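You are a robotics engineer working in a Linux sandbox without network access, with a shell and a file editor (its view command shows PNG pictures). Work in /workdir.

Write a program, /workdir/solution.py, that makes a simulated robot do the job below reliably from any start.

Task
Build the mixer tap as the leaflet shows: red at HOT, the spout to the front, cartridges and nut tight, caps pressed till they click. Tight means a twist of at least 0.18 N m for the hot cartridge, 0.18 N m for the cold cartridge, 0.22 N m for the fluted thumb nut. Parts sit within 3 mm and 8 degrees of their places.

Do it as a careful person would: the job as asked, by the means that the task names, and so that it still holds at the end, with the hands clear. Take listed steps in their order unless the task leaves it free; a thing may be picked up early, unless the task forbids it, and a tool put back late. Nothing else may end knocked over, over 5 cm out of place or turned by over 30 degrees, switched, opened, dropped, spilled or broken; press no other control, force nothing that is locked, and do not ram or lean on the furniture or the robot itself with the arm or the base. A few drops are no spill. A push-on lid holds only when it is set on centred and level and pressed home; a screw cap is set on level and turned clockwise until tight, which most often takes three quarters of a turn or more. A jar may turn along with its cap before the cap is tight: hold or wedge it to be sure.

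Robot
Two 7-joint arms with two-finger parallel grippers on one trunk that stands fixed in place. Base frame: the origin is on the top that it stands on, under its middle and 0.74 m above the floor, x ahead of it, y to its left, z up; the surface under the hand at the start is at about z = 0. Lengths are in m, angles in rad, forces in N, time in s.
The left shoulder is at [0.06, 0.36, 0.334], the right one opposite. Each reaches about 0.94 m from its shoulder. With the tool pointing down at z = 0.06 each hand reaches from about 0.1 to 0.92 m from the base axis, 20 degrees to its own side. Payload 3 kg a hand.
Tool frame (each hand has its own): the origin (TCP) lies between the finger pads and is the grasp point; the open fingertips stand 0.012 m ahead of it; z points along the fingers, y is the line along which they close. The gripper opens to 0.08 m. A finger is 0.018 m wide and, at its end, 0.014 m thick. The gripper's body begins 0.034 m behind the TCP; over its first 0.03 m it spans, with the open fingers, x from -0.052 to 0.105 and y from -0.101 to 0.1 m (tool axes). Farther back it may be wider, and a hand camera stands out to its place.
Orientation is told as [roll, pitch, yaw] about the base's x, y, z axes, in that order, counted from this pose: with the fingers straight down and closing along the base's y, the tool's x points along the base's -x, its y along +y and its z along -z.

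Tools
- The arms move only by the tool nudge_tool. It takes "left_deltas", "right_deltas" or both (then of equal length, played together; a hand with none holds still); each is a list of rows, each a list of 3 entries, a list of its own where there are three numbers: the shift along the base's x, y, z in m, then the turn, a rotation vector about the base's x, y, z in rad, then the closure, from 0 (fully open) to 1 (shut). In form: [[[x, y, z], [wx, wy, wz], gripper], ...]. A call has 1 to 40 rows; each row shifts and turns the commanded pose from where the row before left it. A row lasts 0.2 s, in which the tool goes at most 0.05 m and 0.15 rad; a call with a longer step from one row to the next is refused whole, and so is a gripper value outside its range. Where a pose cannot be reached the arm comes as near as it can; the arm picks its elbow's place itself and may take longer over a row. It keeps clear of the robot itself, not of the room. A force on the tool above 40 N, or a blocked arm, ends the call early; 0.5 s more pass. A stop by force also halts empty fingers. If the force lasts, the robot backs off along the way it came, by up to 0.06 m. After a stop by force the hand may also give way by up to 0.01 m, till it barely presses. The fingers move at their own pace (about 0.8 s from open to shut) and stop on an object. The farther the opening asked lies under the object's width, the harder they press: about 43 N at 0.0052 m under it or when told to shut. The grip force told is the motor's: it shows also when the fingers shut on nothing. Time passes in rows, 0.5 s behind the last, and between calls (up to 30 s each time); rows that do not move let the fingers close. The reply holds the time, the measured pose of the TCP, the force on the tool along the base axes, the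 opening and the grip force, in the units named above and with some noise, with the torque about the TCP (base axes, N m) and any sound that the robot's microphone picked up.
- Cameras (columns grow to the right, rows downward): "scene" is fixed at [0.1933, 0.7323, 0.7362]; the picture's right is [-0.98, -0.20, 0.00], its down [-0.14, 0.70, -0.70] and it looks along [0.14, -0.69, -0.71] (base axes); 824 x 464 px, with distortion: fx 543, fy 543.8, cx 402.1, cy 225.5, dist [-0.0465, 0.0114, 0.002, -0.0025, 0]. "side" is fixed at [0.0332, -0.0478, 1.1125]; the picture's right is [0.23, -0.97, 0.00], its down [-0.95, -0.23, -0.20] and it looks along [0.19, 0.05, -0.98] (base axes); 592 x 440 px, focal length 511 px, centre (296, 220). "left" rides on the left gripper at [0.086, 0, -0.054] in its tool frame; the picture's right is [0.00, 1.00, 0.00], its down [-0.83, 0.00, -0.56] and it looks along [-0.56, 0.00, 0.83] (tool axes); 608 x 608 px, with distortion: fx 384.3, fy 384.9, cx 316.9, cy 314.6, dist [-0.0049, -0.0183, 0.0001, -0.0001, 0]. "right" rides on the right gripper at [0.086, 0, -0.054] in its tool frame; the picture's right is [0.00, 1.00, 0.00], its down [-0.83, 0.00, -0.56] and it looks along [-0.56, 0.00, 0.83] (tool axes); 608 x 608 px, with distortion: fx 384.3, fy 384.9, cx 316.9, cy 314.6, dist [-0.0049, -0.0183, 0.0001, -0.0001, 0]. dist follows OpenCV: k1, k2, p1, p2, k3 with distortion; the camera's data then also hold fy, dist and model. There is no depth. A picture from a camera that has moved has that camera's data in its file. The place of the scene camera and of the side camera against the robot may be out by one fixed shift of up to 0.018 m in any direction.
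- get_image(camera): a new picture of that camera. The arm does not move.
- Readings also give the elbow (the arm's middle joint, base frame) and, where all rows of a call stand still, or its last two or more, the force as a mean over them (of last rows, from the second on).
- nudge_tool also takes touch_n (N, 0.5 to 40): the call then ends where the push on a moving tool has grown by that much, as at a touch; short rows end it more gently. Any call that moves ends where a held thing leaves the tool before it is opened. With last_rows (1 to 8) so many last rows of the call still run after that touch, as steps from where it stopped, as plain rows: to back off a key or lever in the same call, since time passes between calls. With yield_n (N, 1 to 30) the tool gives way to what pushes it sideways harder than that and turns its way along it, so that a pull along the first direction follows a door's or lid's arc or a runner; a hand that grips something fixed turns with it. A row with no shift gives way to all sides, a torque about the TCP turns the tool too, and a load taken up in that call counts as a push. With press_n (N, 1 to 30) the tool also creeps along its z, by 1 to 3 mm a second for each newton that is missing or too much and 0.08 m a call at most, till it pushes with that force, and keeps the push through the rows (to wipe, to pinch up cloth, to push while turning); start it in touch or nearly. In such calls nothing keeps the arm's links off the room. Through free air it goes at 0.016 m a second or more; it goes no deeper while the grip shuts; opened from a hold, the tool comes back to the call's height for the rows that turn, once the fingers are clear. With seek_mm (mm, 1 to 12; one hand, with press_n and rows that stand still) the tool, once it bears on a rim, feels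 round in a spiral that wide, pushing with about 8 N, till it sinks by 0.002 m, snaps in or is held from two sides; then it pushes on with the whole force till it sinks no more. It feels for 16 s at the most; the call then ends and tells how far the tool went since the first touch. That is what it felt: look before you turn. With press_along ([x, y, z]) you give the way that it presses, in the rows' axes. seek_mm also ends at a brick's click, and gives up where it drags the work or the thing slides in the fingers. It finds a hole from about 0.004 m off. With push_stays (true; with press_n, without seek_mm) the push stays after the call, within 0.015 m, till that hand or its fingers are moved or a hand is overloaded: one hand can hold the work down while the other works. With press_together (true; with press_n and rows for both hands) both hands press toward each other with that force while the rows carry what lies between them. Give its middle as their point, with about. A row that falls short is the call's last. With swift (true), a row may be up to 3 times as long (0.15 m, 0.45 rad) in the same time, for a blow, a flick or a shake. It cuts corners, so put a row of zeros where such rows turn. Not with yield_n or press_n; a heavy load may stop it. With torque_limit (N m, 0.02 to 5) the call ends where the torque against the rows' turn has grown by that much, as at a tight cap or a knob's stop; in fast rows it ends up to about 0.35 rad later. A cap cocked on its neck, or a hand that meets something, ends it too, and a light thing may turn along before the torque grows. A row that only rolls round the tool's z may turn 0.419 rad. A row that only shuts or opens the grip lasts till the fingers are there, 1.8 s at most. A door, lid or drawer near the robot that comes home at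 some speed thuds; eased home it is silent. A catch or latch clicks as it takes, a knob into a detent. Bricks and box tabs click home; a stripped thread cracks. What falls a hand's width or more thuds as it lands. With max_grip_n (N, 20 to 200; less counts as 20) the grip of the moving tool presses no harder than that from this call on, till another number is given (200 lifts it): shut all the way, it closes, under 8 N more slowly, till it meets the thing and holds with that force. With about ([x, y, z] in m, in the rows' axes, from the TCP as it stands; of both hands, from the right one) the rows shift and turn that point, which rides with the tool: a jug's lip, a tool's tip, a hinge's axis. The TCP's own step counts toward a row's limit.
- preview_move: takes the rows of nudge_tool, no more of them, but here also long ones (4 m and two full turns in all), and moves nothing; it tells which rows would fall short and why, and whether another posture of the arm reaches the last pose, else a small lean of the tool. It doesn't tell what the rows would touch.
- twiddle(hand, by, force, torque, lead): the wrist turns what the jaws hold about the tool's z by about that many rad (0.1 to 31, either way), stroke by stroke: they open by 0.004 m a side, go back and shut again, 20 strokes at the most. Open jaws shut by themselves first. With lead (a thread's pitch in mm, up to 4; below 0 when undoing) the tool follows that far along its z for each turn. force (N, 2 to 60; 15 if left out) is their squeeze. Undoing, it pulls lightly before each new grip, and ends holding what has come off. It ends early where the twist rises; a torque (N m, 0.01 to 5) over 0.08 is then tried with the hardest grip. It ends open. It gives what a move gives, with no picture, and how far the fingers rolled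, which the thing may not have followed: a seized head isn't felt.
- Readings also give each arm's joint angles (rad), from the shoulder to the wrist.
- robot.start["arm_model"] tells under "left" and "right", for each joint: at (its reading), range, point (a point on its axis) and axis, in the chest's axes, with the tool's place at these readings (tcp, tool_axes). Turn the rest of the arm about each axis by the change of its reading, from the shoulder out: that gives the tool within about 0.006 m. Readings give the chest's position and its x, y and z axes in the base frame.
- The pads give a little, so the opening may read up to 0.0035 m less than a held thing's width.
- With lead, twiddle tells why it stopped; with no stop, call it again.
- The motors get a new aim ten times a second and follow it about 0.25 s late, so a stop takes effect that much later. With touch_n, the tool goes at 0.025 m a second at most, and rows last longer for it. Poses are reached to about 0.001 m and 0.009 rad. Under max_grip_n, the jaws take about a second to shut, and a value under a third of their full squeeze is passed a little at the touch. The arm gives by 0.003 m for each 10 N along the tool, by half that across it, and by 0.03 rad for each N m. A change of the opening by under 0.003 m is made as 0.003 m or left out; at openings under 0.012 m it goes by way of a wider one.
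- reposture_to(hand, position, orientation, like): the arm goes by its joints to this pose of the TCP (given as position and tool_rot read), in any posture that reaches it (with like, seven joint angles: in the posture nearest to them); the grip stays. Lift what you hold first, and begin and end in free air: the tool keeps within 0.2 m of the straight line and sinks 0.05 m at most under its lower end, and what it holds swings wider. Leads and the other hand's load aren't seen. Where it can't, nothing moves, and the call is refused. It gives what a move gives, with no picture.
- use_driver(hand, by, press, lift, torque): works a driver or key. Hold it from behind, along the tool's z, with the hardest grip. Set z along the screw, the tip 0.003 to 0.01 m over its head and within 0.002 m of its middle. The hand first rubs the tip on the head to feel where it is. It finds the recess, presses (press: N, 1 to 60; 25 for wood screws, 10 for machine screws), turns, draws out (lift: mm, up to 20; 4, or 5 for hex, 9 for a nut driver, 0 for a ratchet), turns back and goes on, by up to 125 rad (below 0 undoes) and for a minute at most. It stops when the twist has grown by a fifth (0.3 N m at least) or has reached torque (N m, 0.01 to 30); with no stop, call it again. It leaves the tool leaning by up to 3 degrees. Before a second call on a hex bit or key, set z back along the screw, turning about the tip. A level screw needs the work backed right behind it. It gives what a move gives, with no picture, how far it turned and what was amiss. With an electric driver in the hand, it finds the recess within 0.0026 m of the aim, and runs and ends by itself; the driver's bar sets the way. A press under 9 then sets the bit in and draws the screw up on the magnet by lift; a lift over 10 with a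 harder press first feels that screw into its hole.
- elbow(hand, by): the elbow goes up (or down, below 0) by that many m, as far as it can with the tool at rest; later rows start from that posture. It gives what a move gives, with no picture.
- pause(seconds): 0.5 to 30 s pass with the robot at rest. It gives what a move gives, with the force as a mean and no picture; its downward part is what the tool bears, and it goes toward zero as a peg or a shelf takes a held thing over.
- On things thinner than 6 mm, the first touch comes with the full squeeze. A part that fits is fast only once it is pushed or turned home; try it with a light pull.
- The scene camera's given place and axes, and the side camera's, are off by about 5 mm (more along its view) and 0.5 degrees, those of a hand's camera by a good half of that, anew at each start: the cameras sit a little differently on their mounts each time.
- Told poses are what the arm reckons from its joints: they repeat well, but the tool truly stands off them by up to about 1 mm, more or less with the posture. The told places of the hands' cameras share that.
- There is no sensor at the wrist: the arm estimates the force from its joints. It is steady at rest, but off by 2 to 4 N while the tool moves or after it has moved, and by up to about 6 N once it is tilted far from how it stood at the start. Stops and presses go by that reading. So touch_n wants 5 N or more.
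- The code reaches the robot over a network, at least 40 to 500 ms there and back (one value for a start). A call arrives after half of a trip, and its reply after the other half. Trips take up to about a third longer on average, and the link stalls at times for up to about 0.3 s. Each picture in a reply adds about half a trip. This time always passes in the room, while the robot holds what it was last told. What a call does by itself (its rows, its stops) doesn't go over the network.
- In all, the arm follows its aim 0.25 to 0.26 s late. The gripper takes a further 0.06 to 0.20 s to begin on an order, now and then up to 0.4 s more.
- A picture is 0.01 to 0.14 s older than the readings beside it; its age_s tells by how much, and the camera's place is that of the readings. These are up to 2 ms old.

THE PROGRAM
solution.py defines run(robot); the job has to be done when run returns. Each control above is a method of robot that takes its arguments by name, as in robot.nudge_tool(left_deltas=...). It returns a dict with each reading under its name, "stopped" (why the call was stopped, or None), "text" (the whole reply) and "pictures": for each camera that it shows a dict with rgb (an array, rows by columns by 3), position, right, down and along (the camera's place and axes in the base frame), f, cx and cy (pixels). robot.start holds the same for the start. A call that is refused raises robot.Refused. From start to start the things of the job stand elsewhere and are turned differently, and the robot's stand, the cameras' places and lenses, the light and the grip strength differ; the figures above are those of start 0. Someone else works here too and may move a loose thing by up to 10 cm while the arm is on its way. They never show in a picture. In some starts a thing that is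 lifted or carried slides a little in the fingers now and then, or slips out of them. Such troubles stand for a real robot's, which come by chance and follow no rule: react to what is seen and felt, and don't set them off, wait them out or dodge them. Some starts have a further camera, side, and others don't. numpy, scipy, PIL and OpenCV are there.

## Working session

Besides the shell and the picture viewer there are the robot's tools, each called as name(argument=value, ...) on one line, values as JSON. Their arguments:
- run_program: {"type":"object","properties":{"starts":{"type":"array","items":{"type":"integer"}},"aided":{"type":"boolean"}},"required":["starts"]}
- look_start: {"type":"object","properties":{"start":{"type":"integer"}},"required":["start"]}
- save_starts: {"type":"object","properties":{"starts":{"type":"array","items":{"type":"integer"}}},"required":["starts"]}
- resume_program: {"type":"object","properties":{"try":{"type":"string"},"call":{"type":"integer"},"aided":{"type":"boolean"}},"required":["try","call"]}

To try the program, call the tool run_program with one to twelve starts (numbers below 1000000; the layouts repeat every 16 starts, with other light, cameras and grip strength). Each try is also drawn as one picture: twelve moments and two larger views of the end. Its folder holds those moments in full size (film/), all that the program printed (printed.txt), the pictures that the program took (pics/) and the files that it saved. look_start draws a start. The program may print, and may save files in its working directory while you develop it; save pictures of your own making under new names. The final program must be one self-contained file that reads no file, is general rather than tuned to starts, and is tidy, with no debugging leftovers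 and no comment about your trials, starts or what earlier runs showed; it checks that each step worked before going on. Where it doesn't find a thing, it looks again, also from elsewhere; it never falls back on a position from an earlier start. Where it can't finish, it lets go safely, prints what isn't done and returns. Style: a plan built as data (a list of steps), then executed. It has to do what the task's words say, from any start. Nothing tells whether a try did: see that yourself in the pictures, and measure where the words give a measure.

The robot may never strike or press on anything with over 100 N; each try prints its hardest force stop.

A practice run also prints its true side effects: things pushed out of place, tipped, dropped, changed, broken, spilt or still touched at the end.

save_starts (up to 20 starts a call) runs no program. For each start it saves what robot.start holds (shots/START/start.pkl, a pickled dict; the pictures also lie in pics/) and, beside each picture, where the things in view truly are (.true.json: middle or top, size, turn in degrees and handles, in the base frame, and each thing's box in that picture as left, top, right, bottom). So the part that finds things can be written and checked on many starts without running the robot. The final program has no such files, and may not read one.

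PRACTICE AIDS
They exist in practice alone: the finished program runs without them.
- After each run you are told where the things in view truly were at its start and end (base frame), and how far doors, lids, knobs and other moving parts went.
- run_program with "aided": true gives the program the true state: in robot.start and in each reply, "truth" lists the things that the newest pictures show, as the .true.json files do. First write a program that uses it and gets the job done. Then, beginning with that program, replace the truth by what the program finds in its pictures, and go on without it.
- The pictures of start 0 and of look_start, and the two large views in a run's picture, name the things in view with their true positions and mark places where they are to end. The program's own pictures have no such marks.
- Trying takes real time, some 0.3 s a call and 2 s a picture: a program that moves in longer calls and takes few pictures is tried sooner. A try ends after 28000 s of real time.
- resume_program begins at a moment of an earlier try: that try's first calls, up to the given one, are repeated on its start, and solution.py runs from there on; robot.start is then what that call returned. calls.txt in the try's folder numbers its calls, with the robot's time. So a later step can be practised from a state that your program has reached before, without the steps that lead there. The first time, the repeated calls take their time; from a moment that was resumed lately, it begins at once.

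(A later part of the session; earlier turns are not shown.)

```bash
cd /workdir && cat src/40_room.py src/50_arm.py
```

```text
# ---------------------------------------------------------------- keeping clear

def finger_boxes(opening):
    """Boxes (x, x, y, y, z, z in the tool frame) that enclose the two fingers."""
    sections = ((9, 14, -10, 12), (11, 24, -20, -10), (12, 34, -34, -20))
    return [(-half * MM, half * MM, *sorted((side * opening / 2, side * (opening / 2 + thick * MM))),
             back * MM, front * MM) for side in (1, -1) for half, thick, back, front in sections]


HAND_BOXES = MM * np.array([
    (-21, 21, -101, 101, -50, -34), (-30, 30, -101, 101, -100, -48), (-52, -20, -30, 30, -110, -55),
    (70, 106, -25, 25, -95, -38), (20, 80, -12, 12, -110, -60), (-46, 46, -46, 46, -165, -100)])


def box_surface(box, spacing):
    lines = [np.linspace(low, high, int(np.ceil((high - low) / spacing)) + 1) for low, high in np.reshape(box, (3, 2))]
    points = grid(*lines)
    return points[np.any((points == points[0]) | (points == points[-1]), 1)]


@lru_cache(None)
def hand_surface(opening, spacing):
    """Points on the outside of the hand, in the tool frame."""
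    boxes = [(box, 0.7 * spacing) for box in finger_boxes(opening)] + [(HAND_BOXES[0], spacing)]
    boxes += [(box, 1.6 * spacing) for box in HAND_BOXES[1:]]
    return np.vstack([box_surface(*box) for box in boxes])


def hand_at(pose, opening):
    return hand_surface(round(opening, 3), 6 * MM) @ pose.axes.T + pose.at


def post(xy, radius, top, end=None):
    """An upright solid on the table, round or drawn out to a second point, as one row of numbers."""
    return [*xy[:2], *(xy if end is None else end)[:2], radius, top]


def offsets_from_posts(points, posts):
    """How far points (..., n, 3) lie beside and above each of some solids (m, 6)."""
    posts = np.reshape(posts, (-1, 6))
    way = posts[:, 2:4] - posts[:, :2]
    dx, dy = points[..., :1] - posts[:, 0], points[..., 1:2] - posts[:, 1]
    share = np.clip((dx * way[:, 0] + dy * way[:, 1]) / (np.sum(way ** 2, 1) + 1e-12), 0, 1)
    return np.hypot(dx - share * way[:, 0], dy - share * way[:, 1]) - posts[:, 4], points[..., 2:] - posts[:, 5]


def gap_to_posts(points, posts):
    """The least distance between points and solids; below 0 where they overlap."""
    aside, above = offsets_from_posts(points, posts)
    return np.where((aside > 0) & (above > 0), np.hypot(aside, above), np.maximum(aside, above)).min((-1, -2), initial=1)


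def trunk_posts(shoulders):
    """The parts of the robot that stand fixed on the table: the pole, its mount and the arms' feet."""
    posts = [post((-0.01, 0), 0.035, 2.0), post((-0.04, 0), 0.05, 0.1, (0.002, 0))]
    for x, y, _ in shoulders:
        posts += [post((x, y), 0.075, 0.3), post((x, y), 0.09, 0.125), post((x, y), 0.1, 0.07, (x - 0.1, y))]
    return posts


@dataclass
class Room:
    """What is known of the table and of everything on it."""
    sides: tuple
    leaflet: np.ndarray
    shoulders: list = field(default_factory=list)
    board: Board = None
    parts: list = field(default_factory=list)
    racks: list = field(default_factory=list)
    fitted: dict = field(default_factory=dict)
    mirages: list = field(default_factory=list)

    def settle_round(self, board):
        self.board = board
        self.sides = (min(board.xy[1] - 0.7, -0.5), max(board.xy[1] + 0.7, 0.5))
        self.leaflet = board.xy + [[0.13, -0.6], [0.13, 0.6]]

    def posts(self, without=()):
        things = self.parts + self.racks + list(self.fitted.values())
        posts = [solid for thing in things if thing not in without for solid in thing.posts()]
        if self.board:
            for x, radius, top, y in ((-44, 11, 14, 128), (44, 11, 14, 128), (0, 45, 14, 92), (0, 30, 24, 84)):
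                start, end = self.board.place(MM * np.array([[x, y, 0], [x, -y, 0]]))
                posts.append(post(start, radius * MM, top * MM, end))
            posts += [post(self.board.seat(seat), radius * MM, top * MM)
                      for seat, steps in SEAT_PROFILES.items() for radius, top in steps]
        return posts

    def gap_to_furniture(self, points):
        """The least distance of points from the walls and from the leaflet on its stand."""
        x, y, z = np.moveaxis(points, -1, 0)
        walls = np.minimum(np.minimum(y - self.sides[0], self.sides[1] - y), 0.83 - x)
        length = norm(self.leaflet[1] - self.leaflet[0])
        way, (dx, dy) = (self.leaflet[1] - self.leaflet[0]) / length, np.moveaxis(points[..., :2] - self.leaflet[0], -1, 0)
        along, before = dx * way[0] + dy * way[1], dy * way[0] - dx * way[1]
        face = (before - 0.004) * np.sin(LEAFLET_SLOPE) + z * np.cos(LEAFLET_SLOPE)
        beside = np.maximum(-along, along - length) - 0.01
        return np.minimum(walls, np.maximum(np.maximum(face, beside), z - LEAFLET_TOP)).min(-1)

    def gap(self, points, without=()):
        posts = np.reshape(self.posts(without), (-1, 6))
        low, high = (f(points.reshape(-1, 3), 0) for f in (np.min, np.max))
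        near = np.all((posts[:, :2] > low[:2] - 0.3) & (posts[:, :2] < high[:2] + 0.3), 1) & (posts[:, 5] > low[2] - 0.04)
        return np.minimum(np.minimum(gap_to_posts(points, posts[near]), self.gap_to_furniture(points)), 0.04)

    def heights_over(self, points, margin):
        """For sets of points (k, n, 3), how far each set is above the table and the things within a margin of it."""
        posts = np.array(self.posts())
        near = offsets_from_posts(points.mean(1), posts)[0] < 0.18
        offsets = (offsets_from_posts(some, posts[which]) for some, which in zip(points, near))
        return np.minimum([above[aside < margin].min(initial=1) for aside, above in offsets], points[..., 2].min(1))

    def open_table(self, area):
        """Where in an area the bare table lies, off the board, the leaflet and the robot."""
        points = area.points(0.0)[..., None, :]
        on_board = abs((points[..., 0, :] - point(self.board.xy, 0)) @ turn(UP, self.board.yaw))[..., :2] < BOARD_HALF
        return (~on_board.all(-1) & (self.gap_to_furniture(points) > 0) & (points[..., 0, 0] > -0.03)
                & (gap_to_posts(points, trunk_posts(self.shoulders)) > -0.01))

    def take_stock(self, views, area, wanted):
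        """Adds the wanted parts that the views show in an area, and finds the racks there anew."""
        coarse = Area(area.xy.mean((0, 1)), np.ptp(area.xy, (0, 1)) / 2, 3 * MM)
        covered = face_map(views, coarse, KINDS['flange'], 0.0)[1].astype(np.float32)
        racks = find_racks(views, coarse, self.open_table(coarse))
        if len(racks) < 2:
            racks += [old for old in self.racks if coarse.value_at(covered, old.xy) < 0.5
                      and all(norm(old.xy - new.xy) > 0.12 for new in racks)]
        self.racks = racks
        allowed, found = self.open_table(area), []
        for kind in (kind for kind in wanted if len(self.of_kind(kind)) < wanted[kind]):
            found += candidates(views, area, kind, 0.0, allowed)
            if kind.racked:
                found += [part for part in candidates(views, area, kind, kind.racked * MM, allowed)
                          if any(rack.holds(part.foot) for rack in racks)]
        for part in sorted(found, key=self.likelihood, reverse=True):
            taken = any(norm((part.foot - other.foot)[:2]) < (part.kind.radius + other.kind.radius - 5) * MM
                        for other in self.parts + [seen for seen in self.mirages if seen.kind is part.kind])
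            if self.likelihood(part) > 0.72 and not taken and len(self.of_kind(part.kind)) < wanted[part.kind]:
                part.yaw += sum(rack.yaw for rack in racks if rack.holds(part.foot))
                self.parts.append(part)

    def likelihood(self, part):
        """A find's score, weighed by where it lies and by how much of the part was checked."""
        on_rack = gap_to_posts(part.foot[None] * [1, 1, 0], [s for rack in self.racks for s in rack.posts()]) < 0
        if part.foot[2] > 0:
            return part.score + 0.15
        return 0.0 if on_rack else part.score + 0.12 * bool(part.kind.limbs) - 0.1 * bool(part.kind.racked)

    def of_kind(self, kind):
        return [part for part in self.parts if part.kind is kind]


# ---------------------------------------------------------------- the arms

class Link:
    """The robot, with its latest readings and the sounds it has heard."""

    def __init__(self, robot):
        self.robot = robot
        self.readings = robot.start
        self.sounds = []

    def call(self, name, **arguments):
        try:
            reply = getattr(self.robot, name)(**arguments)
        except self.robot.Refused as refusal:
            raise Trouble(f'{name} was refused: {refusal}') from refusal
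        if 'left_position' in reply:
            self.readings = reply
            self.sounds += [line for line in reply['text'].splitlines() if line.startswith('heard')]
        return reply


class Arm:
    """One arm: where it is told to be, what it holds, and its moves."""

    def __init__(self, link, room, side):
        start = link.robot.start
        self.link, self.room, self.side = link, room, side
        self.chain = Chain(start['arm_model'][side], np.array(start['chest position']), start['chest axes'])
        self.other = None
        self.mount = np.zeros(6)
        self.board = None
        self.hold = None
        self.way = None
        self.rests = {}
        self.opening = FULL_OPENING
        self.take_measured_pose()

    def read(self, name):
        return np.array(self.link.readings[f'{self.side}_{name}'])

    def measured_axes(self):
        return Rotation.from_euler('xyz', self.read('tool_rot')).as_matrix() @ FINGERS_DOWN

    def take_measured_pose(self):
        _, lean, yaw = self.read('tool_rot')
        self.pose = Pose(self.read('position'), yaw, lean)
        self.axes = self.measured_axes()

    def still_holds(self):
        return self.read('width') > 0.6 * self.hold.kind.width * MM

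    def foot_height(self):
        return self.hold.foot_at(self.read('position'), self.measured_axes())[2]

    def bearing_to(self, xy):
        return bearing(xy[:2] - self.chain.shoulder[:2])

    # -- what is clear

    def gap_to_robot(self, hand, links, other_joints):
        """The least distance from the fixed parts of the robot, its shoulders and its other arm."""
        trunk = trunk_posts(self.room.shoulders)
        tcp, axes, _, _ = self.other.chain.forward(other_joints)
        others = np.vstack([self.other.chain.links(other_joints),
                            tcp + np.array([[0, 0.05, -0.05], [0, -0.05, -0.05]]) @ axes.T])
        return np.min([
            gap_to_posts(hand, trunk),
            gap_to_posts(links[..., 6:, :], trunk[:2]) - LINK_RADIUS,
            norm(hand[..., None, :] - links[..., None, :5, :], axis=-1).min((-1, -2)) - LINK_RADIUS,
            norm(hand[..., None, :] - others, axis=-1).min((-1, -2)) - LINK_RADIUS - 0.025,
            norm(links[..., None, :] - others, axis=-1).min((-1, -2)) - 2 * LINK_RADIUS - 0.025], 0)

    def gaps(self, joints, other_joints=None):
        """For each posture, how far the arm and its load keep from the room and from the robot."""
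        tcp, axes, _, _ = self.chain.forward(joints)
        surface = np.vstack([hand_surface(0.06, 0.022)] + ([self.hold.surface()] if self.hold else []))
        hand = surface @ axes.swapaxes(-1, -2) + tcp[..., None, :]
        links = self.chain.links(joints)
        room = np.min([self.room.gap(hand), hand[..., 2].min(-1),
                       self.room.gap_to_furniture(links[..., 3:, :]) - LINK_RADIUS], 0)
        return room, self.gap_to_robot(hand, links, self.other.read('joint angles') if other_joints is None else other_joints)

    def posture(self, pose):
        """The easiest posture with the elbow up that reaches a pose, and its strain; (None, inf) without one."""
        joints = self.chain.inverse(pose)
        if len(joints):
            links = self.chain.links(joints)
            free = (links[:, 7, 2] > 0.38) & (abs(joints[:, 2]) < 0.8) & (abs(joints[:, 4]) < 1.5)
            free &= self.room.gap_to_furniture(links[:, 3:]) > LINK_RADIUS + 0.01
            strain = np.where(free, self.chain.strain(joints), np.inf)
            if strain.min() < 6:
                return joints[strain.argmin()], strain.min()
        return None, np.inf

    # -- straight moves

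    def row(self, shift=(0, 0, 0), spin=(0, 0, 0)):
        return [[float(v) for v in shift], [float(v) for v in spin], float(1 - self.opening / FULL_OPENING)]

    def rows(self, start, axes, goal, step):
        shift, spin = difference(start, axes, goal)
        count = int(max(1, np.ceil(norm(shift) / step), np.ceil(norm(spin) / 0.14)))
        return [self.row(shift / count, spin / count)] * count

    def nudge(self, rows, **options):
        return self.move('nudge_tool', **{f'{self.side}_deltas': rows}, **options)

    def move(self, name, **arguments):
        """Makes one call that moves this arm, and notes where a stop has left it."""
        reply = self.link.call(name, **arguments)
        if 'now the measured one' in reply['text']:
            self.take_measured_pose()
        if self.hold and ('left the tool' in reply['text'] or not self.still_holds()):
            self.take_measured_pose()
            raise Dropped(f'the {self.hold.kind.name} slipped out of the {self.side} hand')
        return reply

    def can_glide(self, *poses):
        starts = [(self.pose.at, self.axes)] + [(pose.at, pose.axes) for pose in poses]
        rows = [self.row(*difference(*start, goal)) for start, goal in zip(starts, poses)]
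        return 'fall short' not in self.link.call('preview_move', **{f'{self.side}_deltas': rows})['text']

    def glide(self, goal, step=0.04, **options):
        """Goes to a pose in a straight line. False where a touch or a limit ended the move early."""
        start = self.pose
        way = goal.at - start.at
        rows = self.rows(start.at, self.axes, goal, max(step, norm(way) / 39))
        reply = self.nudge(rows, **options)
        if "on the row's line" in reply['text']:
            share = (self.read('position') - start.at) @ way / (way @ way)
            self.pose = Pose(start.at + share * way, start.yaw + share * wrap(goal.yaw - start.yaw),
                             start.lean + share * (goal.lean - start.lean))
        elif reply['stopped'] or 'out of reach' in reply['text']:
            self.take_measured_pose()
            return False
        else:
            self.pose = goal
        self.axes = self.pose.axes
        return self.pose is goal

    def feel(self, goal, force=6, step=3 * MM):
        """Goes gently to a pose until it meets that force. True where it got there."""
        return self.glide(goal, step, touch_n=force)

    def set_opening(self, opening):
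        if opening != self.opening:
            self.opening = opening
            self.nudge([self.row()])

    def leave(self):
        """Goes up into free air, by the way that it came down if it is still on it."""
        way, self.way = self.way, None
        if way:
            self.glide(self.pose.level(max(self.pose.at[2], min(way.gate.at[2], way.pose.at[2] + LOOK_HEIGHT))), 0.02)
            self.glide(replace(way.gate, yaw=self.pose.yaw, lean=self.pose.lean))
        elif self.pose.at[2] < TRAVEL_HEIGHT - 2 * MM:
            self.glide(self.pose.level(TRAVEL_HEIGHT), 0.02)

    # -- carrying

    def low_ways(self, goal):
        """Chains of poses to over a goal, each only as high as the hand and its load need; the lowest first."""
        here, line, spin = self.pose, (goal.at - self.pose.at)[:2], wrap(goal.yaw - self.pose.yaw)
        surface = np.vstack([hand_surface(round(float(self.read('width')), 2), 0.013), self.hold.surface()])
        ways = []
        for bow, spin in product((0, -0.06, 0.06, -0.13, 0.13), (spin, spin - 2 * np.pi * np.sign(spin))):
            shares = np.linspace(0, 1, int(np.clip(max((norm(line) + abs(bow)) / 0.015, abs(spin) / 0.12), 6, 36)))
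            xy = here.at[:2] + np.outer(shares, line) + np.outer(np.sin(np.pi * shares ** 1.5), bow * heading(bearing(line) + np.pi / 2))
            yaws, leans = here.yaw + shares * spin, here.lean + shares * (goal.lean - here.lean)
            points = surface @ attitude(yaws, leans).swapaxes(1, 2) + np.c_[xy, 0 * shares][:, None]
            needed = maximum_filter(CARRY_GAP - self.room.heights_over(points, CARRY_GAP), 3)
            covered = np.r_[0, np.cumsum(norm(np.diff(xy, axis=0), axis=1))] + 0.05 * abs(spin) * shares
            z = np.max(needed - 2 * abs(covered - covered[:, None]), 1)
            z[0], z[-1] = max(z[0], here.at[2]), max(z[-1], goal.at[2])
            ways.append((z.mean() * covered[-1], [Pose(*entry) for entry in zip(np.c_[xy, z], yaws, leans)]))
        return [poses for _, poses in sorted(ways, key=lambda way: way[0])]

    def can_follow(self, poses):
        """Whether the arm can follow a chain of poses with ease, clear of the robot and the furniture."""
        postures, strains = zip(*(self.posture(poses[i]) for i in np.linspace(0, len(poses) - 1, 9).astype(int)))
        if max(strains) > min(6, max(2, strains[0] + 0.7, strains[-1] + 0.7)):
            return False
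        postures = np.array(postures)
        if abs(np.diff(postures, axis=0)).max() > 1.3:
            return False
        between = np.linspace(postures[:-1], postures[1:], 4, axis=1).reshape(-1, 7)
        hands = np.array([hand_surface(0.06, 0.022) @ pose.axes.T + pose.at for pose in poses])
        return all(gap.min() > min(0.015, gap[0] - MM, gap[-1] - MM)
                   for gap in (self.gaps(between)[1], self.room.gap_to_furniture(hands)))

    def carry(self, *goals):
        """Carries the load slowly and low to a pose, from which the arm reaches the further ones. False without a move."""
        for poses in islice(filter(self.can_follow, self.low_ways(goals[0])), 3):
            if self.can_glide(*poses, *goals):
                starts = [(self.pose.at, self.axes)] + [(pose.at, pose.axes) for pose in poses]
                rows = [row for start, pose in zip(starts, poses + [goals[0]]) for row in self.rows(*start, pose, 0.02)]
                self.way = None
                for first in range(0, len(rows), 40):
                    reply = self.nudge(rows[first:first + 40])
                    if reply['stopped'] or 'out of reach' in reply['text']:
                        self.take_measured_pose()
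                        raise Trouble(f'the {self.side} arm was stopped on its way')
                self.pose, self.axes = goals[0], goals[0].axes
                return True
        return False

    # -- moves through free air

    def routes(self, goal):
        """Lists of poses that end at the goal, the more direct ones first."""
        here = self.pose
        middle = Pose((here.at + goal.at) / 2, here.yaw + wrap(goal.yaw - here.yaw) / 2, (here.lean + goal.lean) / 2)
        yield [goal]
        for rise in (0.03, 0.1):
            yield [middle.moved(rise * UP), goal]
        outward = self.bearing_to(middle.at)
        ahead = Pose(point(self.chain.shoulder[:2] + 0.42 * heading(outward), 0.32), outward)
        high_here, high_goal = (pose.level(max(pose.at[2], 0.32)) for pose in (here, goal))
        yield from ([ahead, goal], [high_here, high_goal, goal], [high_here, ahead, goal], [ahead, high_goal, goal],
                    [high_here, ahead, high_goal, goal], [self.rest_pose(), goal])

    def checked(self, route):
        """The postures along a route if it is clear all the way, else None."""
        postures = [self.read('joint angles')] + [self.posture(pose)[0] for pose in route]
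        if any(joints is None for joints in postures):
            return None
        for start, end in zip(postures, postures[1:]):
            for gap, wanted in zip(self.gaps(np.linspace(start, end, 25)), (0.015, 0.025)):
                if gap.min() < min(wanted, gap[0] - MM, gap[-1] - MM):
                    return None
        return postures[1:]

    def travel(self, goal):
        """Goes through free air to a pose, by the first route that is clear and that the arm accepts."""
        for attempt in range(4):
            for route in list(self.routes(goal))[attempt:]:
                postures = self.checked(route)
                if postures and all(self.swing(*leg) for leg in zip(route, postures)):
                    return
                if postures:
                    break
        raise Trouble(f'the {self.side} arm finds no clear way')

    def swing(self, pose, joints):
        """Goes to a pose by the joints, or in a straight line where the arm refuses that. False without a move."""
        try:
            reply = self.move('reposture_to', hand=self.side, position=pose.at.tolist(), like=joints.tolist(),
                              orientation=[0.0, float(pose.lean), float(wrap(pose.yaw))])
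        except Dropped:
            raise
        except Trouble:
            near = abs(joints - self.read('joint angles')).max() < 1.2
            return near and self.can_glide(pose) and self.glide(pose)
        if reply['stopped']:
            raise Trouble(f'the {self.side} arm was stopped on its way')
        self.pose, self.axes = pose, pose.axes
        return True

    def rest_pose(self):
        """High up, and turned away from the other arm as far as there is room."""
        shoulder = self.chain.shoulder
        room = min(abs(side - shoulder[1]) for side in self.room.sides if side * shoulder[1] > 0)
        yaw = np.sign(shoulder[1]) * np.arcsin(np.clip((room - 0.2) / 0.38, 0, 0.7))
        return Pose(shoulder + point(0.38 * heading(yaw), 0.32), yaw)

    def resting_joints(self):
        pose = self.rest_pose()
        if pose.yaw not in self.rests:
            self.rests[pose.yaw] = self.posture(pose)[0]
        return self.rests[pose.yaw]

    def rest(self):
        if norm(self.pose.at - self.rest_pose().at) > 0.02:
            self.travel(self.rest_pose())

    # -- looking

    def look(self):
        picture = self.link.call('get_image', camera=self.side)['pictures'][self.side]
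        return View(picture, self.mount, float(self.read('width')))

    def viewpoint(self, target, distance, turns, leans):
        """The easiest of these attitudes from which the camera can be aimed at a point, or None."""
        best, least = None, np.inf
        for rank, (yaw, lean) in enumerate(grid(self.bearing_to(target) + np.array(turns), leans)):
            if 0.15 * rank < least:
                pose = Pose(target - attitude(yaw, lean) @ (CAMERA_AT + distance * CAMERA_ALONG), yaw, lean)
                joints, strain = self.posture(pose)
                if strain + 0.15 * rank < least and min(self.gaps(joints)) > 0.025:
                    best, least = pose, strain + 0.15 * rank
        return best

    def look_at(self, target, distance, yaw=0.0, leans=(0.5, 0.35, 0.65, 0.8, 0.2, 0.95)):
        """A list with one view of a point, or an empty one where the camera cannot be brought there."""
        self.other.rest()
        pose = self.viewpoint(target, distance, yaw + np.array([0, -0.3, 0.3, -0.7, 0.7]), leans)
        if pose is None:
            return []
        try:
            self.travel(pose)
        except Trouble:
            return []
        return [self.look()]
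```

```bash
cd /workdir && cat src/60_grasp.py src/70_job.py
```

```text
# ---------------------------------------------------------------- choosing how to take and to set down

@dataclass(frozen=True)
class Hold:
    """How a part sits between the jaws."""
    kind: Kind
    foot: np.ndarray    # in the tool frame
    lean: float         # the lean of the tool at which the part is upright
    twist: float        # the part's yaw less the tool's
    loose: bool = False  # by its spokes, however they come to lie: only good for putting it aside

    def pose(self, foot, yaw):
        """The pose of the tool that has the part upright at this place with this yaw."""
        return Pose(foot - attitude(yaw - self.twist, self.lean) @ self.foot, yaw - self.twist, self.lean)

    def foot_at(self, tcp, axes):
        return tcp + axes @ self.foot

    def ignores(self, part):
        """What the open jaws need not be checked against, since they pass round it."""
        return [] if self.kind.limbs else [part]

    def surface(self):
        """Points on the part's underside, in the tool frame."""
        return self.kind.footprint(self.twist) @ attitude(0, self.lean) + self.foot

    def openings(self):
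        return [0.078, 0.07] if self.loose else [2 * (self.kind.radius + clear) * MM for clear in (10, 4)]

    def fits(self, width):
        """Whether the jaws are as far apart as they should be in this hold."""
        return -3 < width / MM - self.kind.width < (35 if self.loose else 3)


def holds(part, loose):
    """The ways to take a part, the upright ones first."""
    kind = part.kind
    loose, between_spokes = kind.limbs > 1 and loose, kind.limbs > 1 and not loose
    count = kind.limbs if between_spokes else kind.flats or 24
    for lean in LEANS:
        sine, cosine = np.sin(lean), np.cos(lean)
        tips = max(kind.tips, 1.8 - part.foot[2] / MM)
        if between_spokes and lean:
            if lean < 0.5:
                continue  # the fingertips would wedge on a spoke; leaned farther, their corners fit between two
            tips = 5.5
        tcp = MM * np.array([max(0, 12 * sine - 9 * cosine), 0, tips + 12 * cosine + 9 * sine])
        for twist in (np.arange(count) + 0.5 * between_spokes) * 2 * np.pi / count:
            yield Hold(kind, -tcp @ attitude(0, lean), lean, twist, loose)


@dataclass(frozen=True)
class Approach:
    """A way down to a pose: the arm, the pose, the place in free air from which it comes, and the jaws' opening."""
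    arm: Arm
    pose: Pose
    gate: Pose
    opening: float
    joints: np.ndarray
    cost: float


def approach(arm, pose, openings, without=(), above=0.0):
    """The way straight down to a pose from at least that far above it, or None where there is none."""
    for penalty, opening in enumerate(openings):
        gap = arm.room.gap(hand_at(pose, opening), without)
        if gap > 3 * MM:
            break
    joints, strain = arm.posture(pose) if gap > 0.8 * MM else (None, 0)
    if joints is None:
        return None
    resting = arm.other.resting_joints()
    robot_gap = arm.gaps(joints, resting)[1]
    for out in (0, 0.04, 0.08) if robot_gap > -0.01 else ():
        gate = pose.level(max(TRAVEL_HEIGHT, pose.at[2] + above)).moved(point(out * heading(arm.bearing_to(pose.at)), 0))
        high, high_strain = arm.posture(gate)
        if high is not None and abs(high - joints).max() < 1 and min(arm.gaps(high, resting)) > 0.018:
            tight = np.clip(1 - gap / 0.006, 0, 1) + 3 * np.clip(1 - robot_gap / 0.03, 0, 2)
            return Approach(arm, pose, gate, opening, joints, (strain + high_strain) / 2 + tight + 0.3 * penalty + 10 * out)
    return None


@dataclass(frozen=True)
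class Goal:
    """Where a part is to go. Heights are those of its foot."""
    spot: Callable      # its place on the table or the board, as a given arm finds it
    entry: float        # the top of what it has to pass over
    caught: float       # the highest at which it may be let go
    home: float
    yaws: np.ndarray
    push: float = 0     # the force that it needs to stay

    def foot(self, arm, z):
        return point(self.spot(arm), z)


def cheapest(approaches, extra):
    """The approach with the least cost, with an extra cost added to each; or None."""
    return min(filter(None, approaches), key=lambda way: way.cost + extra(way), default=None)


def delivery(arm, hold, goal, refused):
    """The best way to bring a held part to its goal, as low as the hand can go; or None."""
    for z in np.linspace(goal.home, goal.caught - 0.7 * MM, 4):
        poses = [hold.pose(goal.foot(arm, z), yaw) for yaw in goal.yaws]
        best = cheapest((approach(arm, pose, hold.openings()[1:], above=goal.entry + 0.025 - z)
                         for pose in poses if not like_any(arm, pose, refused)),
                        lambda way: 0.1 * abs(way.joints[6] - arm.read('joint angles')[6]))
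        if best:
            return replace(best, cost=best.cost + 0.3 * (z - goal.home) / (goal.caught - goal.home))
    return None


def like_any(arm, pose, refused):
    return any(old.arm is arm and norm(old.pose.at - pose.at) < 0.02 and abs(old.pose.lean - pose.lean) < 0.1
               and abs(wrap(old.pose.yaw - pose.yaw)) < 0.4 for old in refused)


def choose_grasp(arms, part, goal, refused):
    """The best approach and hold by which a part can be taken and, if there is a goal, brought to it."""
    @lru_cache(None)
    def delivery_cost(arm, lean, twist):
        found = delivery(arm, replace(hold, twist=twist), goal, refused)
        return found.cost if found else np.inf

    best, least = (None, None), np.inf
    period = part.kind.limbs and 2 * np.pi / part.kind.limbs
    for hold in holds(part, loose=goal is None):
        for switching, arm in enumerate(arms):
            cost = 2.5 * hold.lean + 0.4 * switching
            pose = hold.pose(part.foot, part.yaw)
            if cost < least and not like_any(arm, pose, refused):
                found = approach(arm, pose, hold.openings(), hold.ignores(part))
                if found and cost + found.cost < least:
                    twist = round(wrap(hold.twist, period), 3) if period else 0
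                    cost += found.cost + (delivery_cost(arm, hold.lean, twist) if goal else 0)
                    if cost < least:
                        best, least = (found, hold), cost
    return best


# ---------------------------------------------------------------- the job

class Job:
    """The two arms, the room, and the things that the steps are made of."""

    def __init__(self, robot):
        self.link = Link(robot)
        left, right = (robot.start[f'{side}_position'][1] for side in ('left', 'right'))
        self.room = Room((min(right - 0.12, -0.5), max(left + 0.12, 0.5)), np.array([[0.5, -1.0], [0.5, 1.0]]))
        self.arms = [Arm(self.link, self.room, side) for side in ('left', 'right')][::1 if left + right > 0 else -1]
        self.arms[0].other, self.arms[1].other = self.arms[::-1]
        self.room.shoulders = [arm.chain.shoulder for arm in self.arms]
        self.refused = []
        self.lost_near = None

    def use(self, arm):
        """Makes this the working arm, with the other out of its way."""
        self.arms = [arm, arm.other]
        arm.other.rest()
        return arm

    # -- finding

    def find_board(self):
        between = np.mean([self.link.robot.start[f'{arm.side}_position'][1] for arm in self.arms])
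        for aside, yaw in grid([0, 0.2, -0.2], [0, 0.8]):
            target = np.array([0.34, between + aside, 0])
            for arm in self.arms:
                for view in arm.look_at(target, 0.44, yaw):
                    board = spot_board(view, target)
                    if board:
                        return board
        raise Trouble('the board does not show')

    def calibrate(self, arm):
        """Learns how an arm's camera sits, and where that arm finds the board."""
        board, views = self.room.board, []
        for along, distance, yaw, leans in (
                (0, 0.32, 0, (0.6, 0.45, 0.75, 0.3)), (0.05, 0.24, -1.4, (0, 0.15, 0.3)),
                (-0.06, 0.24, -0.5, (0.6, 0.45, 0.75, 0.3)), (0.06, 0.24, 0.5, (0, 0.15, 0.3, 0.5)),
                (-0.05, 0.24, 1.5, (0.2, 0, 0.4)), (0, 0.24, 2.7, (0, 0.2))):
            tag(self, 'cal')
            views += arm.look_at(board.place([LABEL_AT[0], along, LABEL_AT[2]]), distance, yaw, leans)
        arm.mount, arm.board = fit_mount_and_board(views, board)
        note(self, 'mount', arm.side, arm.mount, (arm.board.xy, arm.board.yaw))

    def look_over(self, targets, distance, yaw=0.0):
        """Views of points on the table, each from the nearer arm if it can."""
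        views, left = [], []
        for arm in self.arms:
            mine = [at for at in targets if norm(at - arm.chain.shoulder) <= norm(at - arm.other.chain.shoulder)]
            if arm.board is None:
                self.calibrate(self.use(arm))
            tag(self, 'tile')
            for target in mine + left[:]:
                seen = self.use(arm).look_at(target, distance, yaw)
                views += seen
                left += [] if seen else [target]
        return views

    def loose(self):
        """How many parts of each kind are still to be fitted."""
        fitted = [part.kind for part in self.room.fitted.values()]
        return {kind: kind.count - fitted.count(kind) for kind in KINDS.values() if fitted.count(kind) < kind.count}

    def missing(self):
        return [kind for kind, count in self.loose().items() if len(self.room.of_kind(kind)) < count]

    def survey(self, shift=0.0, yaw=0.0):
        middle = self.room.board.xy[1]
        targets = [np.array([x, middle + y + shift, 0]) for y in (-0.39, -0.13, 0.13, 0.39) for x in (0.2, 0.5)]
        views = self.look_over(targets, 0.38, yaw)
        leaflet = None if self.room.racks else find_leaflet(views, self.room.board)
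        if leaflet is not None:
            self.room.leaflet = leaflet
        self.room.take_stock(views, Area([0.33, middle], (0.36, 0.66), 1.5 * MM), self.loose())

    def search(self, near=None):
        """Looks for what is missing: first round a place, then over the whole table from new sides."""
        if near is not None:
            target = point(near, 0)
            views = self.look_over([target], 0.36, 0.6) + self.look_over([target], 0.3, -0.6)
            self.room.take_stock(views, Area(near[:2], 0.24, 1.5 * MM), self.loose())
        for shift, yaw in ((0.06, 0.6), (-0.06, -0.6)):
            if self.missing():
                self.survey(shift, yaw)

    # -- taking

    def come_down(self, way):
        """Goes to an approach's gate, and makes sure that the arm reaches its pose from there."""
        arm = self.use(way.arm)
        self.refused.append(way)
        arm.travel(way.gate)
        if not arm.can_glide(way.pose.level(min(way.gate.at[2], way.pose.at[2] + LOOK_HEIGHT)), way.pose):
            raise Trouble(f'the {arm.side} arm cannot reach down there')
        self.refused.pop()
        arm.way = way

    def lose(self, part, why):
        """Forgets where a part was taken to be, so that it is looked for again."""
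        self.room.parts.remove(part)
        self.lost_near = part.foot
        raise Trouble(why)

    def take(self, part, way, hold):
        """Closes the jaws on a part as planned, after a close look at it."""
        arm, kind = way.arm, part.kind
        self.use(arm).set_opening(way.opening)
        self.come_down(way)
        arm.feel(way.pose.moved(LOOK_HEIGHT * UP), 8, 0.02)
        tag(self, 'pre ' + kind.name)
        view = arm.look()
        seen = refine(view, refine(view, part, 0.008), 1.5 * MM, 0, 0.15)
        note(self, 'pre', kind.name, part.foot, part.yaw, seen.foot, seen.yaw, seen.score, face_shows(view, seen))
        if face_shows(view, seen) < 0.3:
            self.room.mirages.append(part)
            self.lose(part, f'the {kind.name} is not where it was')
        part.foot, part.yaw = seen.foot, seen.yaw
        pose = hold.pose(part.foot, part.yaw)
        if self.room.gap(hand_at(pose, way.opening), hold.ignores(part)) < 0:
            raise Trouble(f'the {kind.name} lies otherwise than it seemed')
        self.refused.append(way)
        arm.glide(pose.moved(0.03 * UP + max(0, kind.height * MM - pose.at[2] + part.foot[2]) * UP * 0.5), 0.02)
        if not self.reach(arm, pose):
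            self.lose(part, f'the hand met something on its way down to the {kind.name}')
        arm.set_opening((kind.width - kind.squash) * MM if kind.squash else 0.0)
        if not hold.fits(arm.read('width')) or arm.read('grip_force') < 1.5:
            arm.set_opening(way.opening)
            self.lose(part, f'the jaws did not close on the {kind.name} as they should')
        self.refused.pop()
        self.room.parts.remove(part)
        arm.hold = replace(hold, foot=(part.foot - arm.read('position')) @ arm.measured_axes() * [1, 0, 1])
        return arm

    @staticmethod
    def reach(arm, pose):
        """Goes gently down to a pose. False where something stops the hand above it."""
        return any(arm.feel(pose, step=step) or arm.read('position')[2] < pose.at[2] + 2 * MM for step in (4 * MM, 2 * MM))

    # -- setting down

    def deliver(self, arm, goal):
        """Sets the held part at its goal and lets go. Returns the part as it then stands."""
        hold, name = arm.hold, arm.hold.kind.name
        way = delivery(arm, hold, goal, self.refused)
        if way is None:
            raise Trouble(f'the {arm.side} hand cannot bring the {name} to its place')
        low = hold.foot_at(way.pose.at, way.pose.axes)[2]
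        over = way.pose.moved((goal.entry + 6 * MM - low) * UP)
        tag(self, 'carry ' + name)
        if not arm.carry(over, way.pose):
            note(self, 'high', name)
            arm.leave()
            self.come_down(way)
            arm.glide(over, 0.02)
        arm.way = way
        tag(self, 'insert ' + name)
        self.insert(arm, way.pose, goal)
        height = arm.foot_height()
        note(self, 'in', name, height, low)
        if height > goal.caught and arm.feel(arm.pose.moved(5 * MM * UP), 8, MM):
            raise Trouble(f'the {name} did not go onto its place')
        arm.hold = None
        arm.set_opening(way.opening)
        arm.glide(arm.pose.level(max(way.pose.at[2] + 0.04, goal.entry + 0.03)), 0.02)
        return Part(hold.kind, goal.foot(arm, goal.home), way.pose.yaw + hold.twist)

    @staticmethod
    def insert(arm, pose, goal):
        """Lowers the held part to a pose, and feels for the way where it catches on a rim."""
        low = arm.hold.foot_at(pose.at, pose.axes)[2]
        arm.feel(pose.moved(-0.5 * MM * UP), step=2 * MM)
        if goal.push:
            arm.feel(pose.moved(-4.5 * MM * UP), goal.push, 1.5 * MM)
        elif arm.foot_height() > low + 2 * MM:
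            arm.feel(pose.moved(-0.5 * MM * UP), 9, 1.5 * MM)
        if arm.foot_height() > min(goal.caught, low + 3 * MM) and goal.entry > goal.home and not arm.hold.kind.squash:
            arm.nudge([arm.row()] * 3, press_n=10, seek_mm=4, press_along=[0, 0, -1])
            arm.take_measured_pose()
            if arm.foot_height() > low + MM:
                arm.feel(arm.pose.moved((low - arm.foot_height()) * UP), max(9, goal.push), 1.5 * MM)

    def put_aside(self, arm):
        """Stands the held part on the bare table, where it is easy to take again, and looks at it there."""
        kind, room = arm.hold.kind, self.room
        area = Area([0.36, room.board.xy[1]], (0.24, 0.54), 0.03)
        feet = area.points(0.0)[room.open_table(area)].astype(float)
        own, other = (norm(feet[:, :2] - one.chain.shoulder[:2], axis=1) for one in (arm, arm.other))
        feet = feet[(own > 0.3) & (own < 0.7) & (other > 0.25)]
        free = np.minimum(gap_to_posts(feet[:, None], room.posts()), room.gap_to_furniture(feet[:, None]) - 0.02)
        handy = np.minimum(free, 0.11) - 0.1 * norm(feet - arm.pose.level(0).at, axis=1)
        for foot in feet[np.argsort(-handy)[:40]]:
            yaws = [yaw for yaw in np.arange(18) * np.pi / 9 if room.gap(foot + kind.footprint(yaw)) > 0.02]
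            goal = Goal(lambda _: foot[:2], 0.0, 6 * MM, 0.0, yaws)
            if delivery(arm, arm.hold, goal, self.refused):
                self.deliver(arm, goal)
                arm.leave()
                self.search(foot)
                return
        raise Trouble('there is no free place on the table')

    def make_room(self, part):
        """Puts aside the neighbour that keeps the hands from a part."""
        def hinders(other):
            self.room.parts.remove(other)
            way, _ = choose_grasp(self.arms, part, None, self.refused)
            self.room.parts.append(other)
            return way is not None

        gaps = {other: gap_to_posts(part.foot[None], other.posts()) for other in self.room.parts if other is not part}
        near = sorted((other for other in gaps if gaps[other] < 0.13), key=gaps.get)
        for other in chain(filter(hinders, near), near):
            way, hold = choose_grasp(self.arms, other, None, self.refused)
            if way:
                return self.put_aside(self.take(other, way, hold))
        self.refused.clear()
        raise Trouble(f'no hand can get at the {part.kind.name}')

    def fetch(self, kind, goal):
        """The arm that holds a part of this kind so that it can bring it to the goal."""
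        for _ in range(4):
            if not self.room.of_kind(kind):
                self.room.mirages.clear()
                self.search()
            parts = sorted(self.room.of_kind(kind), key=lambda part: norm(part.foot[:2] - goal.spot(self.arms[0])))
            if not parts:
                raise Trouble(f'no {kind.name} is to be seen')
            for wanted, part in product((goal, None), parts):
                way, hold = choose_grasp(self.arms, part, wanted, self.refused)
                if way:
                    note(self, 'plan', kind.name, way.arm.side, way.pose, way.opening, way.cost, wanted is None)
                    arm = self.take(part, way, hold)
                    if wanted:
                        return arm
                    self.put_aside(arm)
                    break
            else:
                self.make_room(parts[0])
        raise Trouble(f'no hand can bring the {kind.name} to its place')

    # -- working on the tap

    def topmost(self):
        return list(self.room.fitted.values())[-1]

    def unseat(self, why):
        """Counts the part that was fitted last as loose again, where it stands."""
        self.room.parts.append(self.room.fitted.popitem()[1])
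        raise Unseated(why)

    def stand_over(self, spot, yaws, opening, around, extra=lambda way: 0):
        """Brings a hand, fingers straight down, to over a spot (as its arm finds it) where it works on some parts."""
        ways = [approach(arm, Pose(spot(arm), yaw), [opening], around) for arm in self.arms for yaw in yaws]
        way = cheapest((way for way in ways if way and not like_any(way.arm, way.pose, self.refused)),
                       lambda way: extra(way) + 0.3 * (way.arm is not self.arms[0]))
        if way is None:
            self.refused.clear()
            raise Trouble('no hand reaches the place')
        self.use(way.arm).set_opening(opening)
        self.come_down(way)
        return way

    def stack(self, seat):
        return [part for (where, _), part in self.room.fitted.items() if where == seat]

    # -- after a trouble

    def recover(self):
        """Brings the working hand up empty, with what it held put aside, and looks for what was lost."""
        arm = self.arms[0]
        if arm.hold and not arm.still_holds():
            arm.hold, self.lost_near = None, arm.pose.at
        if arm.hold:
            self.put_aside(arm)
        arm.leave()
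        if self.lost_near is not None:
            near, self.lost_near = self.lost_near, None
            self.search(near)

    def finish(self):
        """Lets go of what is still held, on whatever is under it, and takes the hands away."""
        for arm in self.arms:
            with suppress(Trouble):
                if arm.hold and arm.still_holds():
                    arm.feel(arm.pose.moved(-arm.foot_height() * UP), step=5 * MM)
                    opening, arm.hold = arm.hold.openings()[1], None
                    arm.set_opening(opening)
            arm.hold = None
            with suppress(Trouble):
                arm.leave()
                arm.rest()
```

```bash
cd /workdir && cat src/75_steps.py src/80_plan.py dev/spy.py dev/show.py dev/log.py dev/trouble.py
```

```text
# ---------------------------------------------------------------- the steps

@dataclass(frozen=True)
class Survey:
    def __str__(self):
        return 'find the board and the parts'

    def do(self, job):
        job.room.settle_round(job.find_board())
        job.survey()
        job.search()


@dataclass(frozen=True)
class Fit:
    """Takes a part and sets it on a seat. Heights are those of its foot, in mm."""
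    part: str
    seat: str
    entry: float
    caught: float
    home: float
    push: float = 0
    yaw: float = 0
    check: Callable = None

    def __str__(self):
        return f'set the {self.part} on the {self.seat} seat'

    def do(self, job):
        kind = KINDS[self.part]
        count = kind.limbs or 18
        yaws = job.room.board.yaw + self.yaw + np.arange(count) * 2 * np.pi / count
        goal = Goal(lambda arm: arm.board.seat(self.seat), self.entry * MM, self.caught * MM, self.home * MM, yaws, self.push)
        arm = job.fetch(kind, goal)
        part = job.deliver(arm, goal)
        tag(job, 'done ' + kind.name)
        view = arm.look()
        arm.leave()
        note(job, 'done', kind.name, part.foot, part.yaw)
        if self.check and not self.check(view, part):
            job.room.parts.append(part)
            raise Trouble(f'the {kind.name} does not sit as it should')
        job.room.fitted[self.seat, self.home] = part


@dataclass(frozen=True)
class Tighten:
    """Screws the topmost part of a seat down until it is tight."""
    seat: str
    grip: float     # the height of the grasp point over the part's foot
    home: float
    pitch: float
    torque: float

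    def __str__(self):
        return f'tighten the part on the {self.seat} seat'

    @staticmethod
    def awkwardness(way):
        """The cost of a folded elbow, and of a wrist that has too little room for half a turn."""
        kinematics = way.arm.chain
        clockwise = -np.sign(kinematics.forward(way.joints)[3][6, 2])
        off_centre = way.joints[6] + clockwise * np.pi / 2 - (kinematics.low[6] + kinematics.high[6]) / 2
        return 5 * max(0, way.joints[3] - 2.6) + abs(off_centre)

    def turn_on(self, job, part):
        """Turns the part on by some strokes. True where the twist rose to the torque."""
        count = part.kind.flats or 12
        way = job.stand_over(lambda arm: point(arm.board.seat(self.seat), part.foot[2] + self.grip * MM),
                             part.yaw + np.arange(count) * 2 * np.pi / count, (2 * part.kind.radius + 12) * MM,
                             job.stack(self.seat), self.awkwardness)
        arm = way.arm
        tag(job, 'tighten')
        job.refused.append(way)
        arm.glide(way.pose.moved(0.03 * UP), 0.02)
        if not job.reach(arm, way.pose):
            raise Trouble(f'the hand does not come down round the {part.kind.name}')
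        reply = arm.move('twiddle', hand=arm.side, by=3 * np.pi, force=20, torque=self.torque, lead=self.pitch)
        arm.take_measured_pose()
        arm.opening = float(arm.read('width'))
        rolled = float(re.search(r'fingers rolled: (\S+)', reply['text'])[1])
        part.foot[2] = max(self.home * MM, part.foot[2] - rolled / (2 * np.pi) * self.pitch * MM)
        note(job, 'twiddle', part.kind.name, rolled, part.foot[2], reply['stopped'])
        if arm.opening < way.opening - 5 * MM:
            arm.set_opening(way.opening)
        if 'passed its limit' in reply['text']:
            raise Trouble(f'the hand was stopped while turning the {part.kind.name}')
        job.refused.pop()
        arm.leave()
        return 'rose to the torque' in reply['text']

    def do(self, job):
        part, was_tight = job.topmost(), False
        for _ in range(12):
            tight = self.turn_on(job, part)
            if tight and (was_tight or part.foot[2] < (self.home + 0.8) * MM):
                part.foot[2] = self.home * MM
                return
            was_tight = tight
        job.unseat(f'the {part.kind.name} does not come tight')


@dataclass(frozen=True)
class Press:
    """Presses the topmost part of a seat home with the fingertips."""
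    seat: str
    opening: float
    home: float
    slack: float    # how far over its home it may end
    click: bool = False

    def __str__(self):
        return f'press the part on the {self.seat} seat home'

    def do(self, job):
        part = job.topmost()
        reach = (part.kind.height + 12) * MM
        way = job.stand_over(lambda arm: point(arm.board.seat(self.seat), self.home * MM + reach),
                             job.room.board.yaw + np.arange(8) * np.pi / 4, self.opening * MM, job.stack(self.seat))
        arm = way.arm
        tag(job, 'press ' + part.kind.name)
        arm.glide(way.pose.moved(0.02 * UP), 0.02)
        job.link.sounds.clear()
        arm.feel(way.pose, step=2 * MM)
        for force in (27, 36):
            arm.feel(way.pose.moved(-0.014 * UP), force, 0.7 * MM)
            over = arm.read('position')[2] - way.pose.at[2]
            clicked = self.click and any('snap' in sound or 'click' in sound for sound in job.link.sounds)
            note(job, 'press', part.kind.name, self.home * MM + over, list(job.link.sounds), force)
            home = clicked or (abs(over) < self.slack * MM and (force > 30 or not self.click))
            arm.glide(way.pose.moved((over + 2 * MM) * UP), 0.01)
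            if home:
                break
        arm.leave()
        if not home:
            job.unseat(f'the {part.kind.name} does not go home')
        part.foot[2] = self.home * MM


@dataclass(frozen=True)
class Swivel:
    """Turns the spout on its post until it points to the front, or by some degrees to the left of it."""
    offset: float
    slack: float

    def __str__(self):
        return 'turn the spout to the front'

    def do(self, job):
        spout = next(part for part in job.stack('middle') if part.kind.name == 'spout')
        wanted = job.room.board.yaw + np.pi + np.radians(self.offset)
        tube = point(0.084 * heading(wanted), spout.foot[2] + 0.042)
        for _ in range(4):
            arm = job.arms[0]
            tag(job, 'spout')
            views = arm.look_at(spout.foot + tube * [0.7, 0.7, 0.4], 0.2, 0, (0.6, 0.45, 0.75, 0.3))
            if not views:
                job.use(arm.other)
                continue
            seen = replace(spout, foot=point(arm.board.seat('middle'), spout.foot[2]), yaw=wanted)
            spout.yaw = refine(views[0], seen, yaw=0.5).yaw
            note(job, 'swivel', np.degrees(spout.yaw - wanted), self.offset)
            if abs(spout.yaw - wanted) < np.radians(self.slack):
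                return
            way = job.stand_over(lambda arm: point(arm.board.seat('middle'), 0) + tube, [wanted, wanted + np.pi],
                                 FULL_OPENING, [spout])
            way.arm.glide(way.pose.moved(0.03 * UP), 0.02)
            if not job.reach(way.arm, way.pose):
                raise Trouble('the hand does not come down round the spout')
            for opening in (0.0, 0.03):
                way.arm.set_opening(opening)
            way.arm.leave()
        raise Trouble('the spout does not turn to the front')


# ---------------------------------------------------------------- the plan

SIDES = ('hot', 'cold')
PLAN = [
    Survey(),
    *(Fit('flange', seat, entry=50.4, caught=29, home=24) for seat in SIDES),
    *(Fit('seal', seat, entry=50.4, caught=48.8, home=46, check=seal_sits) for seat in SIDES),
    *(step for seat in SIDES for step in (
        Fit(f'{seat} cartridge', seat, entry=51, caught=48.5, home=45),
        Tighten(seat, grip=27, home=41, pitch=1.5, torque=0.32))),
    *(Fit('bell', seat, entry=97.7, caught=39, home=34) for seat in SIDES),
    *(Fit('bush', seat, entry=97.7, caught=84, home=77) for seat in SIDES),
    *(step for seat in SIDES for step in (
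        Fit('handle', seat, entry=97.7, caught=94, home=85, push=14),
        Press(seat, opening=13, home=77.4, slack=1))),
    *(step for seat, colour in zip(SIDES, ('red', 'blue')) for step in (
        Fit(f'{colour} cap', seat, entry=97.7, caught=95, home=93, push=10),
        Press(seat, opening=0, home=91.7, slack=0.6, click=True))),
    Fit('slip ring', 'middle', entry=93.6, caught=72, home=40),
    Fit('spout', 'middle', entry=93.6, caught=52, home=45, yaw=np.pi + np.radians(5)),
    Fit('slip ring', 'middle', entry=93.6, caught=81.5, home=77),
    Swivel(offset=5, slack=2),  # tightening the nut drags the spout back by about as much
    Fit('nut', 'middle', entry=93.6, caught=91.7, home=88.9),
    Tighten('middle', grip=15.5, home=82, pitch=1.25, torque=0.38),
    Swivel(offset=0, slack=4.5)]
TRIES = 5


def run(robot):
    robot = Spy(robot)
    job = Job(robot)
    number, troubles = 0, Counter()
    while number < len(PLAN) and max(troubles.values(), default=0) < TRIES:
        step = PLAN[number]
        note(job, 'step', str(step))
        try:
            job.recover()
            step.do(job)
            job.refused.clear()
            number += 1
        except Trouble as trouble:
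            print(f'While trying to {step}: {trouble}.')
            note(job, 'trouble', str(step), str(trouble))
            troubles[number] += 1
            number -= isinstance(trouble, Unseated)
    job.finish()
    print('Not done from ' + str(PLAN[number]) if number < len(PLAN) else 'The tap is built.')
    robot.close()
import pickle as _pk, time as _time
def _plain(x):
    if hasattr(x, '__dataclass_fields__'):
        return x.name if isinstance(x, Kind) else {k: _plain(getattr(x, k)) for k in x.__dataclass_fields__}
    if isinstance(x, (list, tuple)): return [_plain(v) for v in x]
    return x.copy() if isinstance(x, np.ndarray) else x
def note(job, *a): job.link.robot.note(*_plain(a))
def tag(job, t): job.link.robot.tag = t
class Spy:
    def __init__(s, robot):
        s.r = robot; s.start = robot.start; s.Refused = robot.Refused; s.tag = ''; s.n = 0; s.last = robot.start
        s.f = open('log.pkl', 'wb'); s.t0 = _time.time()
        _pk.dump(('start', {k: v for k, v in robot.start.items() if k != 'pictures'}), s.f)
    def note(s, *a): _pk.dump(('note', *a), s.f); s.f.flush()
    def close(s): s.f.flush(); print('real', round(_time.time() - s.t0), 'cpu', round(_time.process_time()))
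    def __getattr__(s, name):
        def call(**kw):
            s.n += 1
            try: r = getattr(s.r, name)(**kw)
            except s.Refused as e:
                _pk.dump(('refused', s.n, name, kw, str(e)), s.f); raise
            d = dict(r)
            if d.get('pictures'):
                d['pictures'] = {c: {**p, 'rgb': cv2.imencode('.jpg', p['rgb'][:, :, ::-1], [cv2.IMWRITE_JPEG_QUALITY, 98, cv2.IMWRITE_JPEG_SAMPLING_FACTOR, cv2.IMWRITE_JPEG_SAMPLING_FACTOR_444])[1]} for c, p in d['pictures'].items()}
            if 'left_position' in r: s.last = r
            _pk.dump(('call', s.n, name, kw, d, s.tag, _time.time() - s.t0), s.f); s.f.flush()
            return r
        return call


import sys; sys.path.insert(0,'/workdir/dev')
from data import *
def brief(run,a=0,b=10**9,calls=True):
    L=load(run); n=0
    for e in L[1:]:
        if e[0] in('call','refused'): n=e[1]
        if not a<=n<=b: continue
        if e[0]=='note': print('   NOTE',*[np.round(x,4) if isinstance(x,(float,np.ndarray)) else x for x in e[1:]])
        elif e[0]=='refused': print(n,'REFUSED',e[2],e[4][:150])
        elif calls:
            r=e[4]; kw=e[3]; side=kw.get('hand') or kw.get('camera') or ('left' if 'left_deltas' in kw else 'right')
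            extra=[l[:110] for l in r['text'].split('\n') if l.startswith(('stopped','heard','the ','fingers','left hand','right hand'))]
            opts={k:v for k,v in kw.items() if k in('touch_n','press_n','seek_mm')}
            if 'left_position' in r: print(n,f"{r['time_s']:.0f}s",e[2][:5],side[0],e[5],opts or '',(np.array(r[side+'_position'])*1000).round(1).tolist(),r[side+'_tool_rot'],'F',r[side+'_force'],'w',r[side+'_width'],r[side+'_grip_force'],*extra)
            else: print(n,e[2],side[0],e[5],*extra)
if __name__=='__main__': brief(sys.argv[1],*map(int,sys.argv[2:]))
import pickle,glob,numpy as np,cv2,os
np.set_printoptions(precision=3,suppress=True,linewidth=170)
def load(run):
    out=[]
    with open(glob.glob(f'/workdir/runs/{run}*/log.pkl')[0] if '/' not in run else run+'/log.pkl','rb') as f:
        while True:
            try: out.append(pickle.load(f))
            except Exception: break
    return out
def pic(e):
    p=dict(list(e[4]['pictures'].values())[0]); p['rgb']=np.ascontiguousarray(cv2.imdecode(p['rgb'],1)[:,:,::-1]); return p
def shots(L,tag=None):
    "(entry, side, picture, state) for each picture"
    last=L[0][1]; out=[]
    for e in L:
        if e[0]!='call': continue
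        if 'left_position' in e[4]: last=e[4]
        if e[2]=='get_image' and (tag is None or e[5].startswith(tag)): out.append((e,e[3]['camera'],pic(e),last))
    return out
def code(*parts):
    G={}
    for f in sorted(glob.glob('/workdir/src/*.py')): exec(compile(open(f).read(),f,'exec'),G)
    return G
import sys; sys.path.insert(0,'/workdir/dev')
from log import *
for run in sys.argv[1:]:
    L=load(run); n=0; print(run)
    for e in L[1:]:
        if e[0] in('call','refused'): n=e[1]
        if e[0]=='note' and e[1]=='trouble': print('  ',n,*e[2:])
        if e[0]=='call' and e[4].get('stopped') and 'passed its limit' in e[4]['stopped']: print('  ',n,'FORCE',e[2],e[5],e[4]['stopped'][:90])
```

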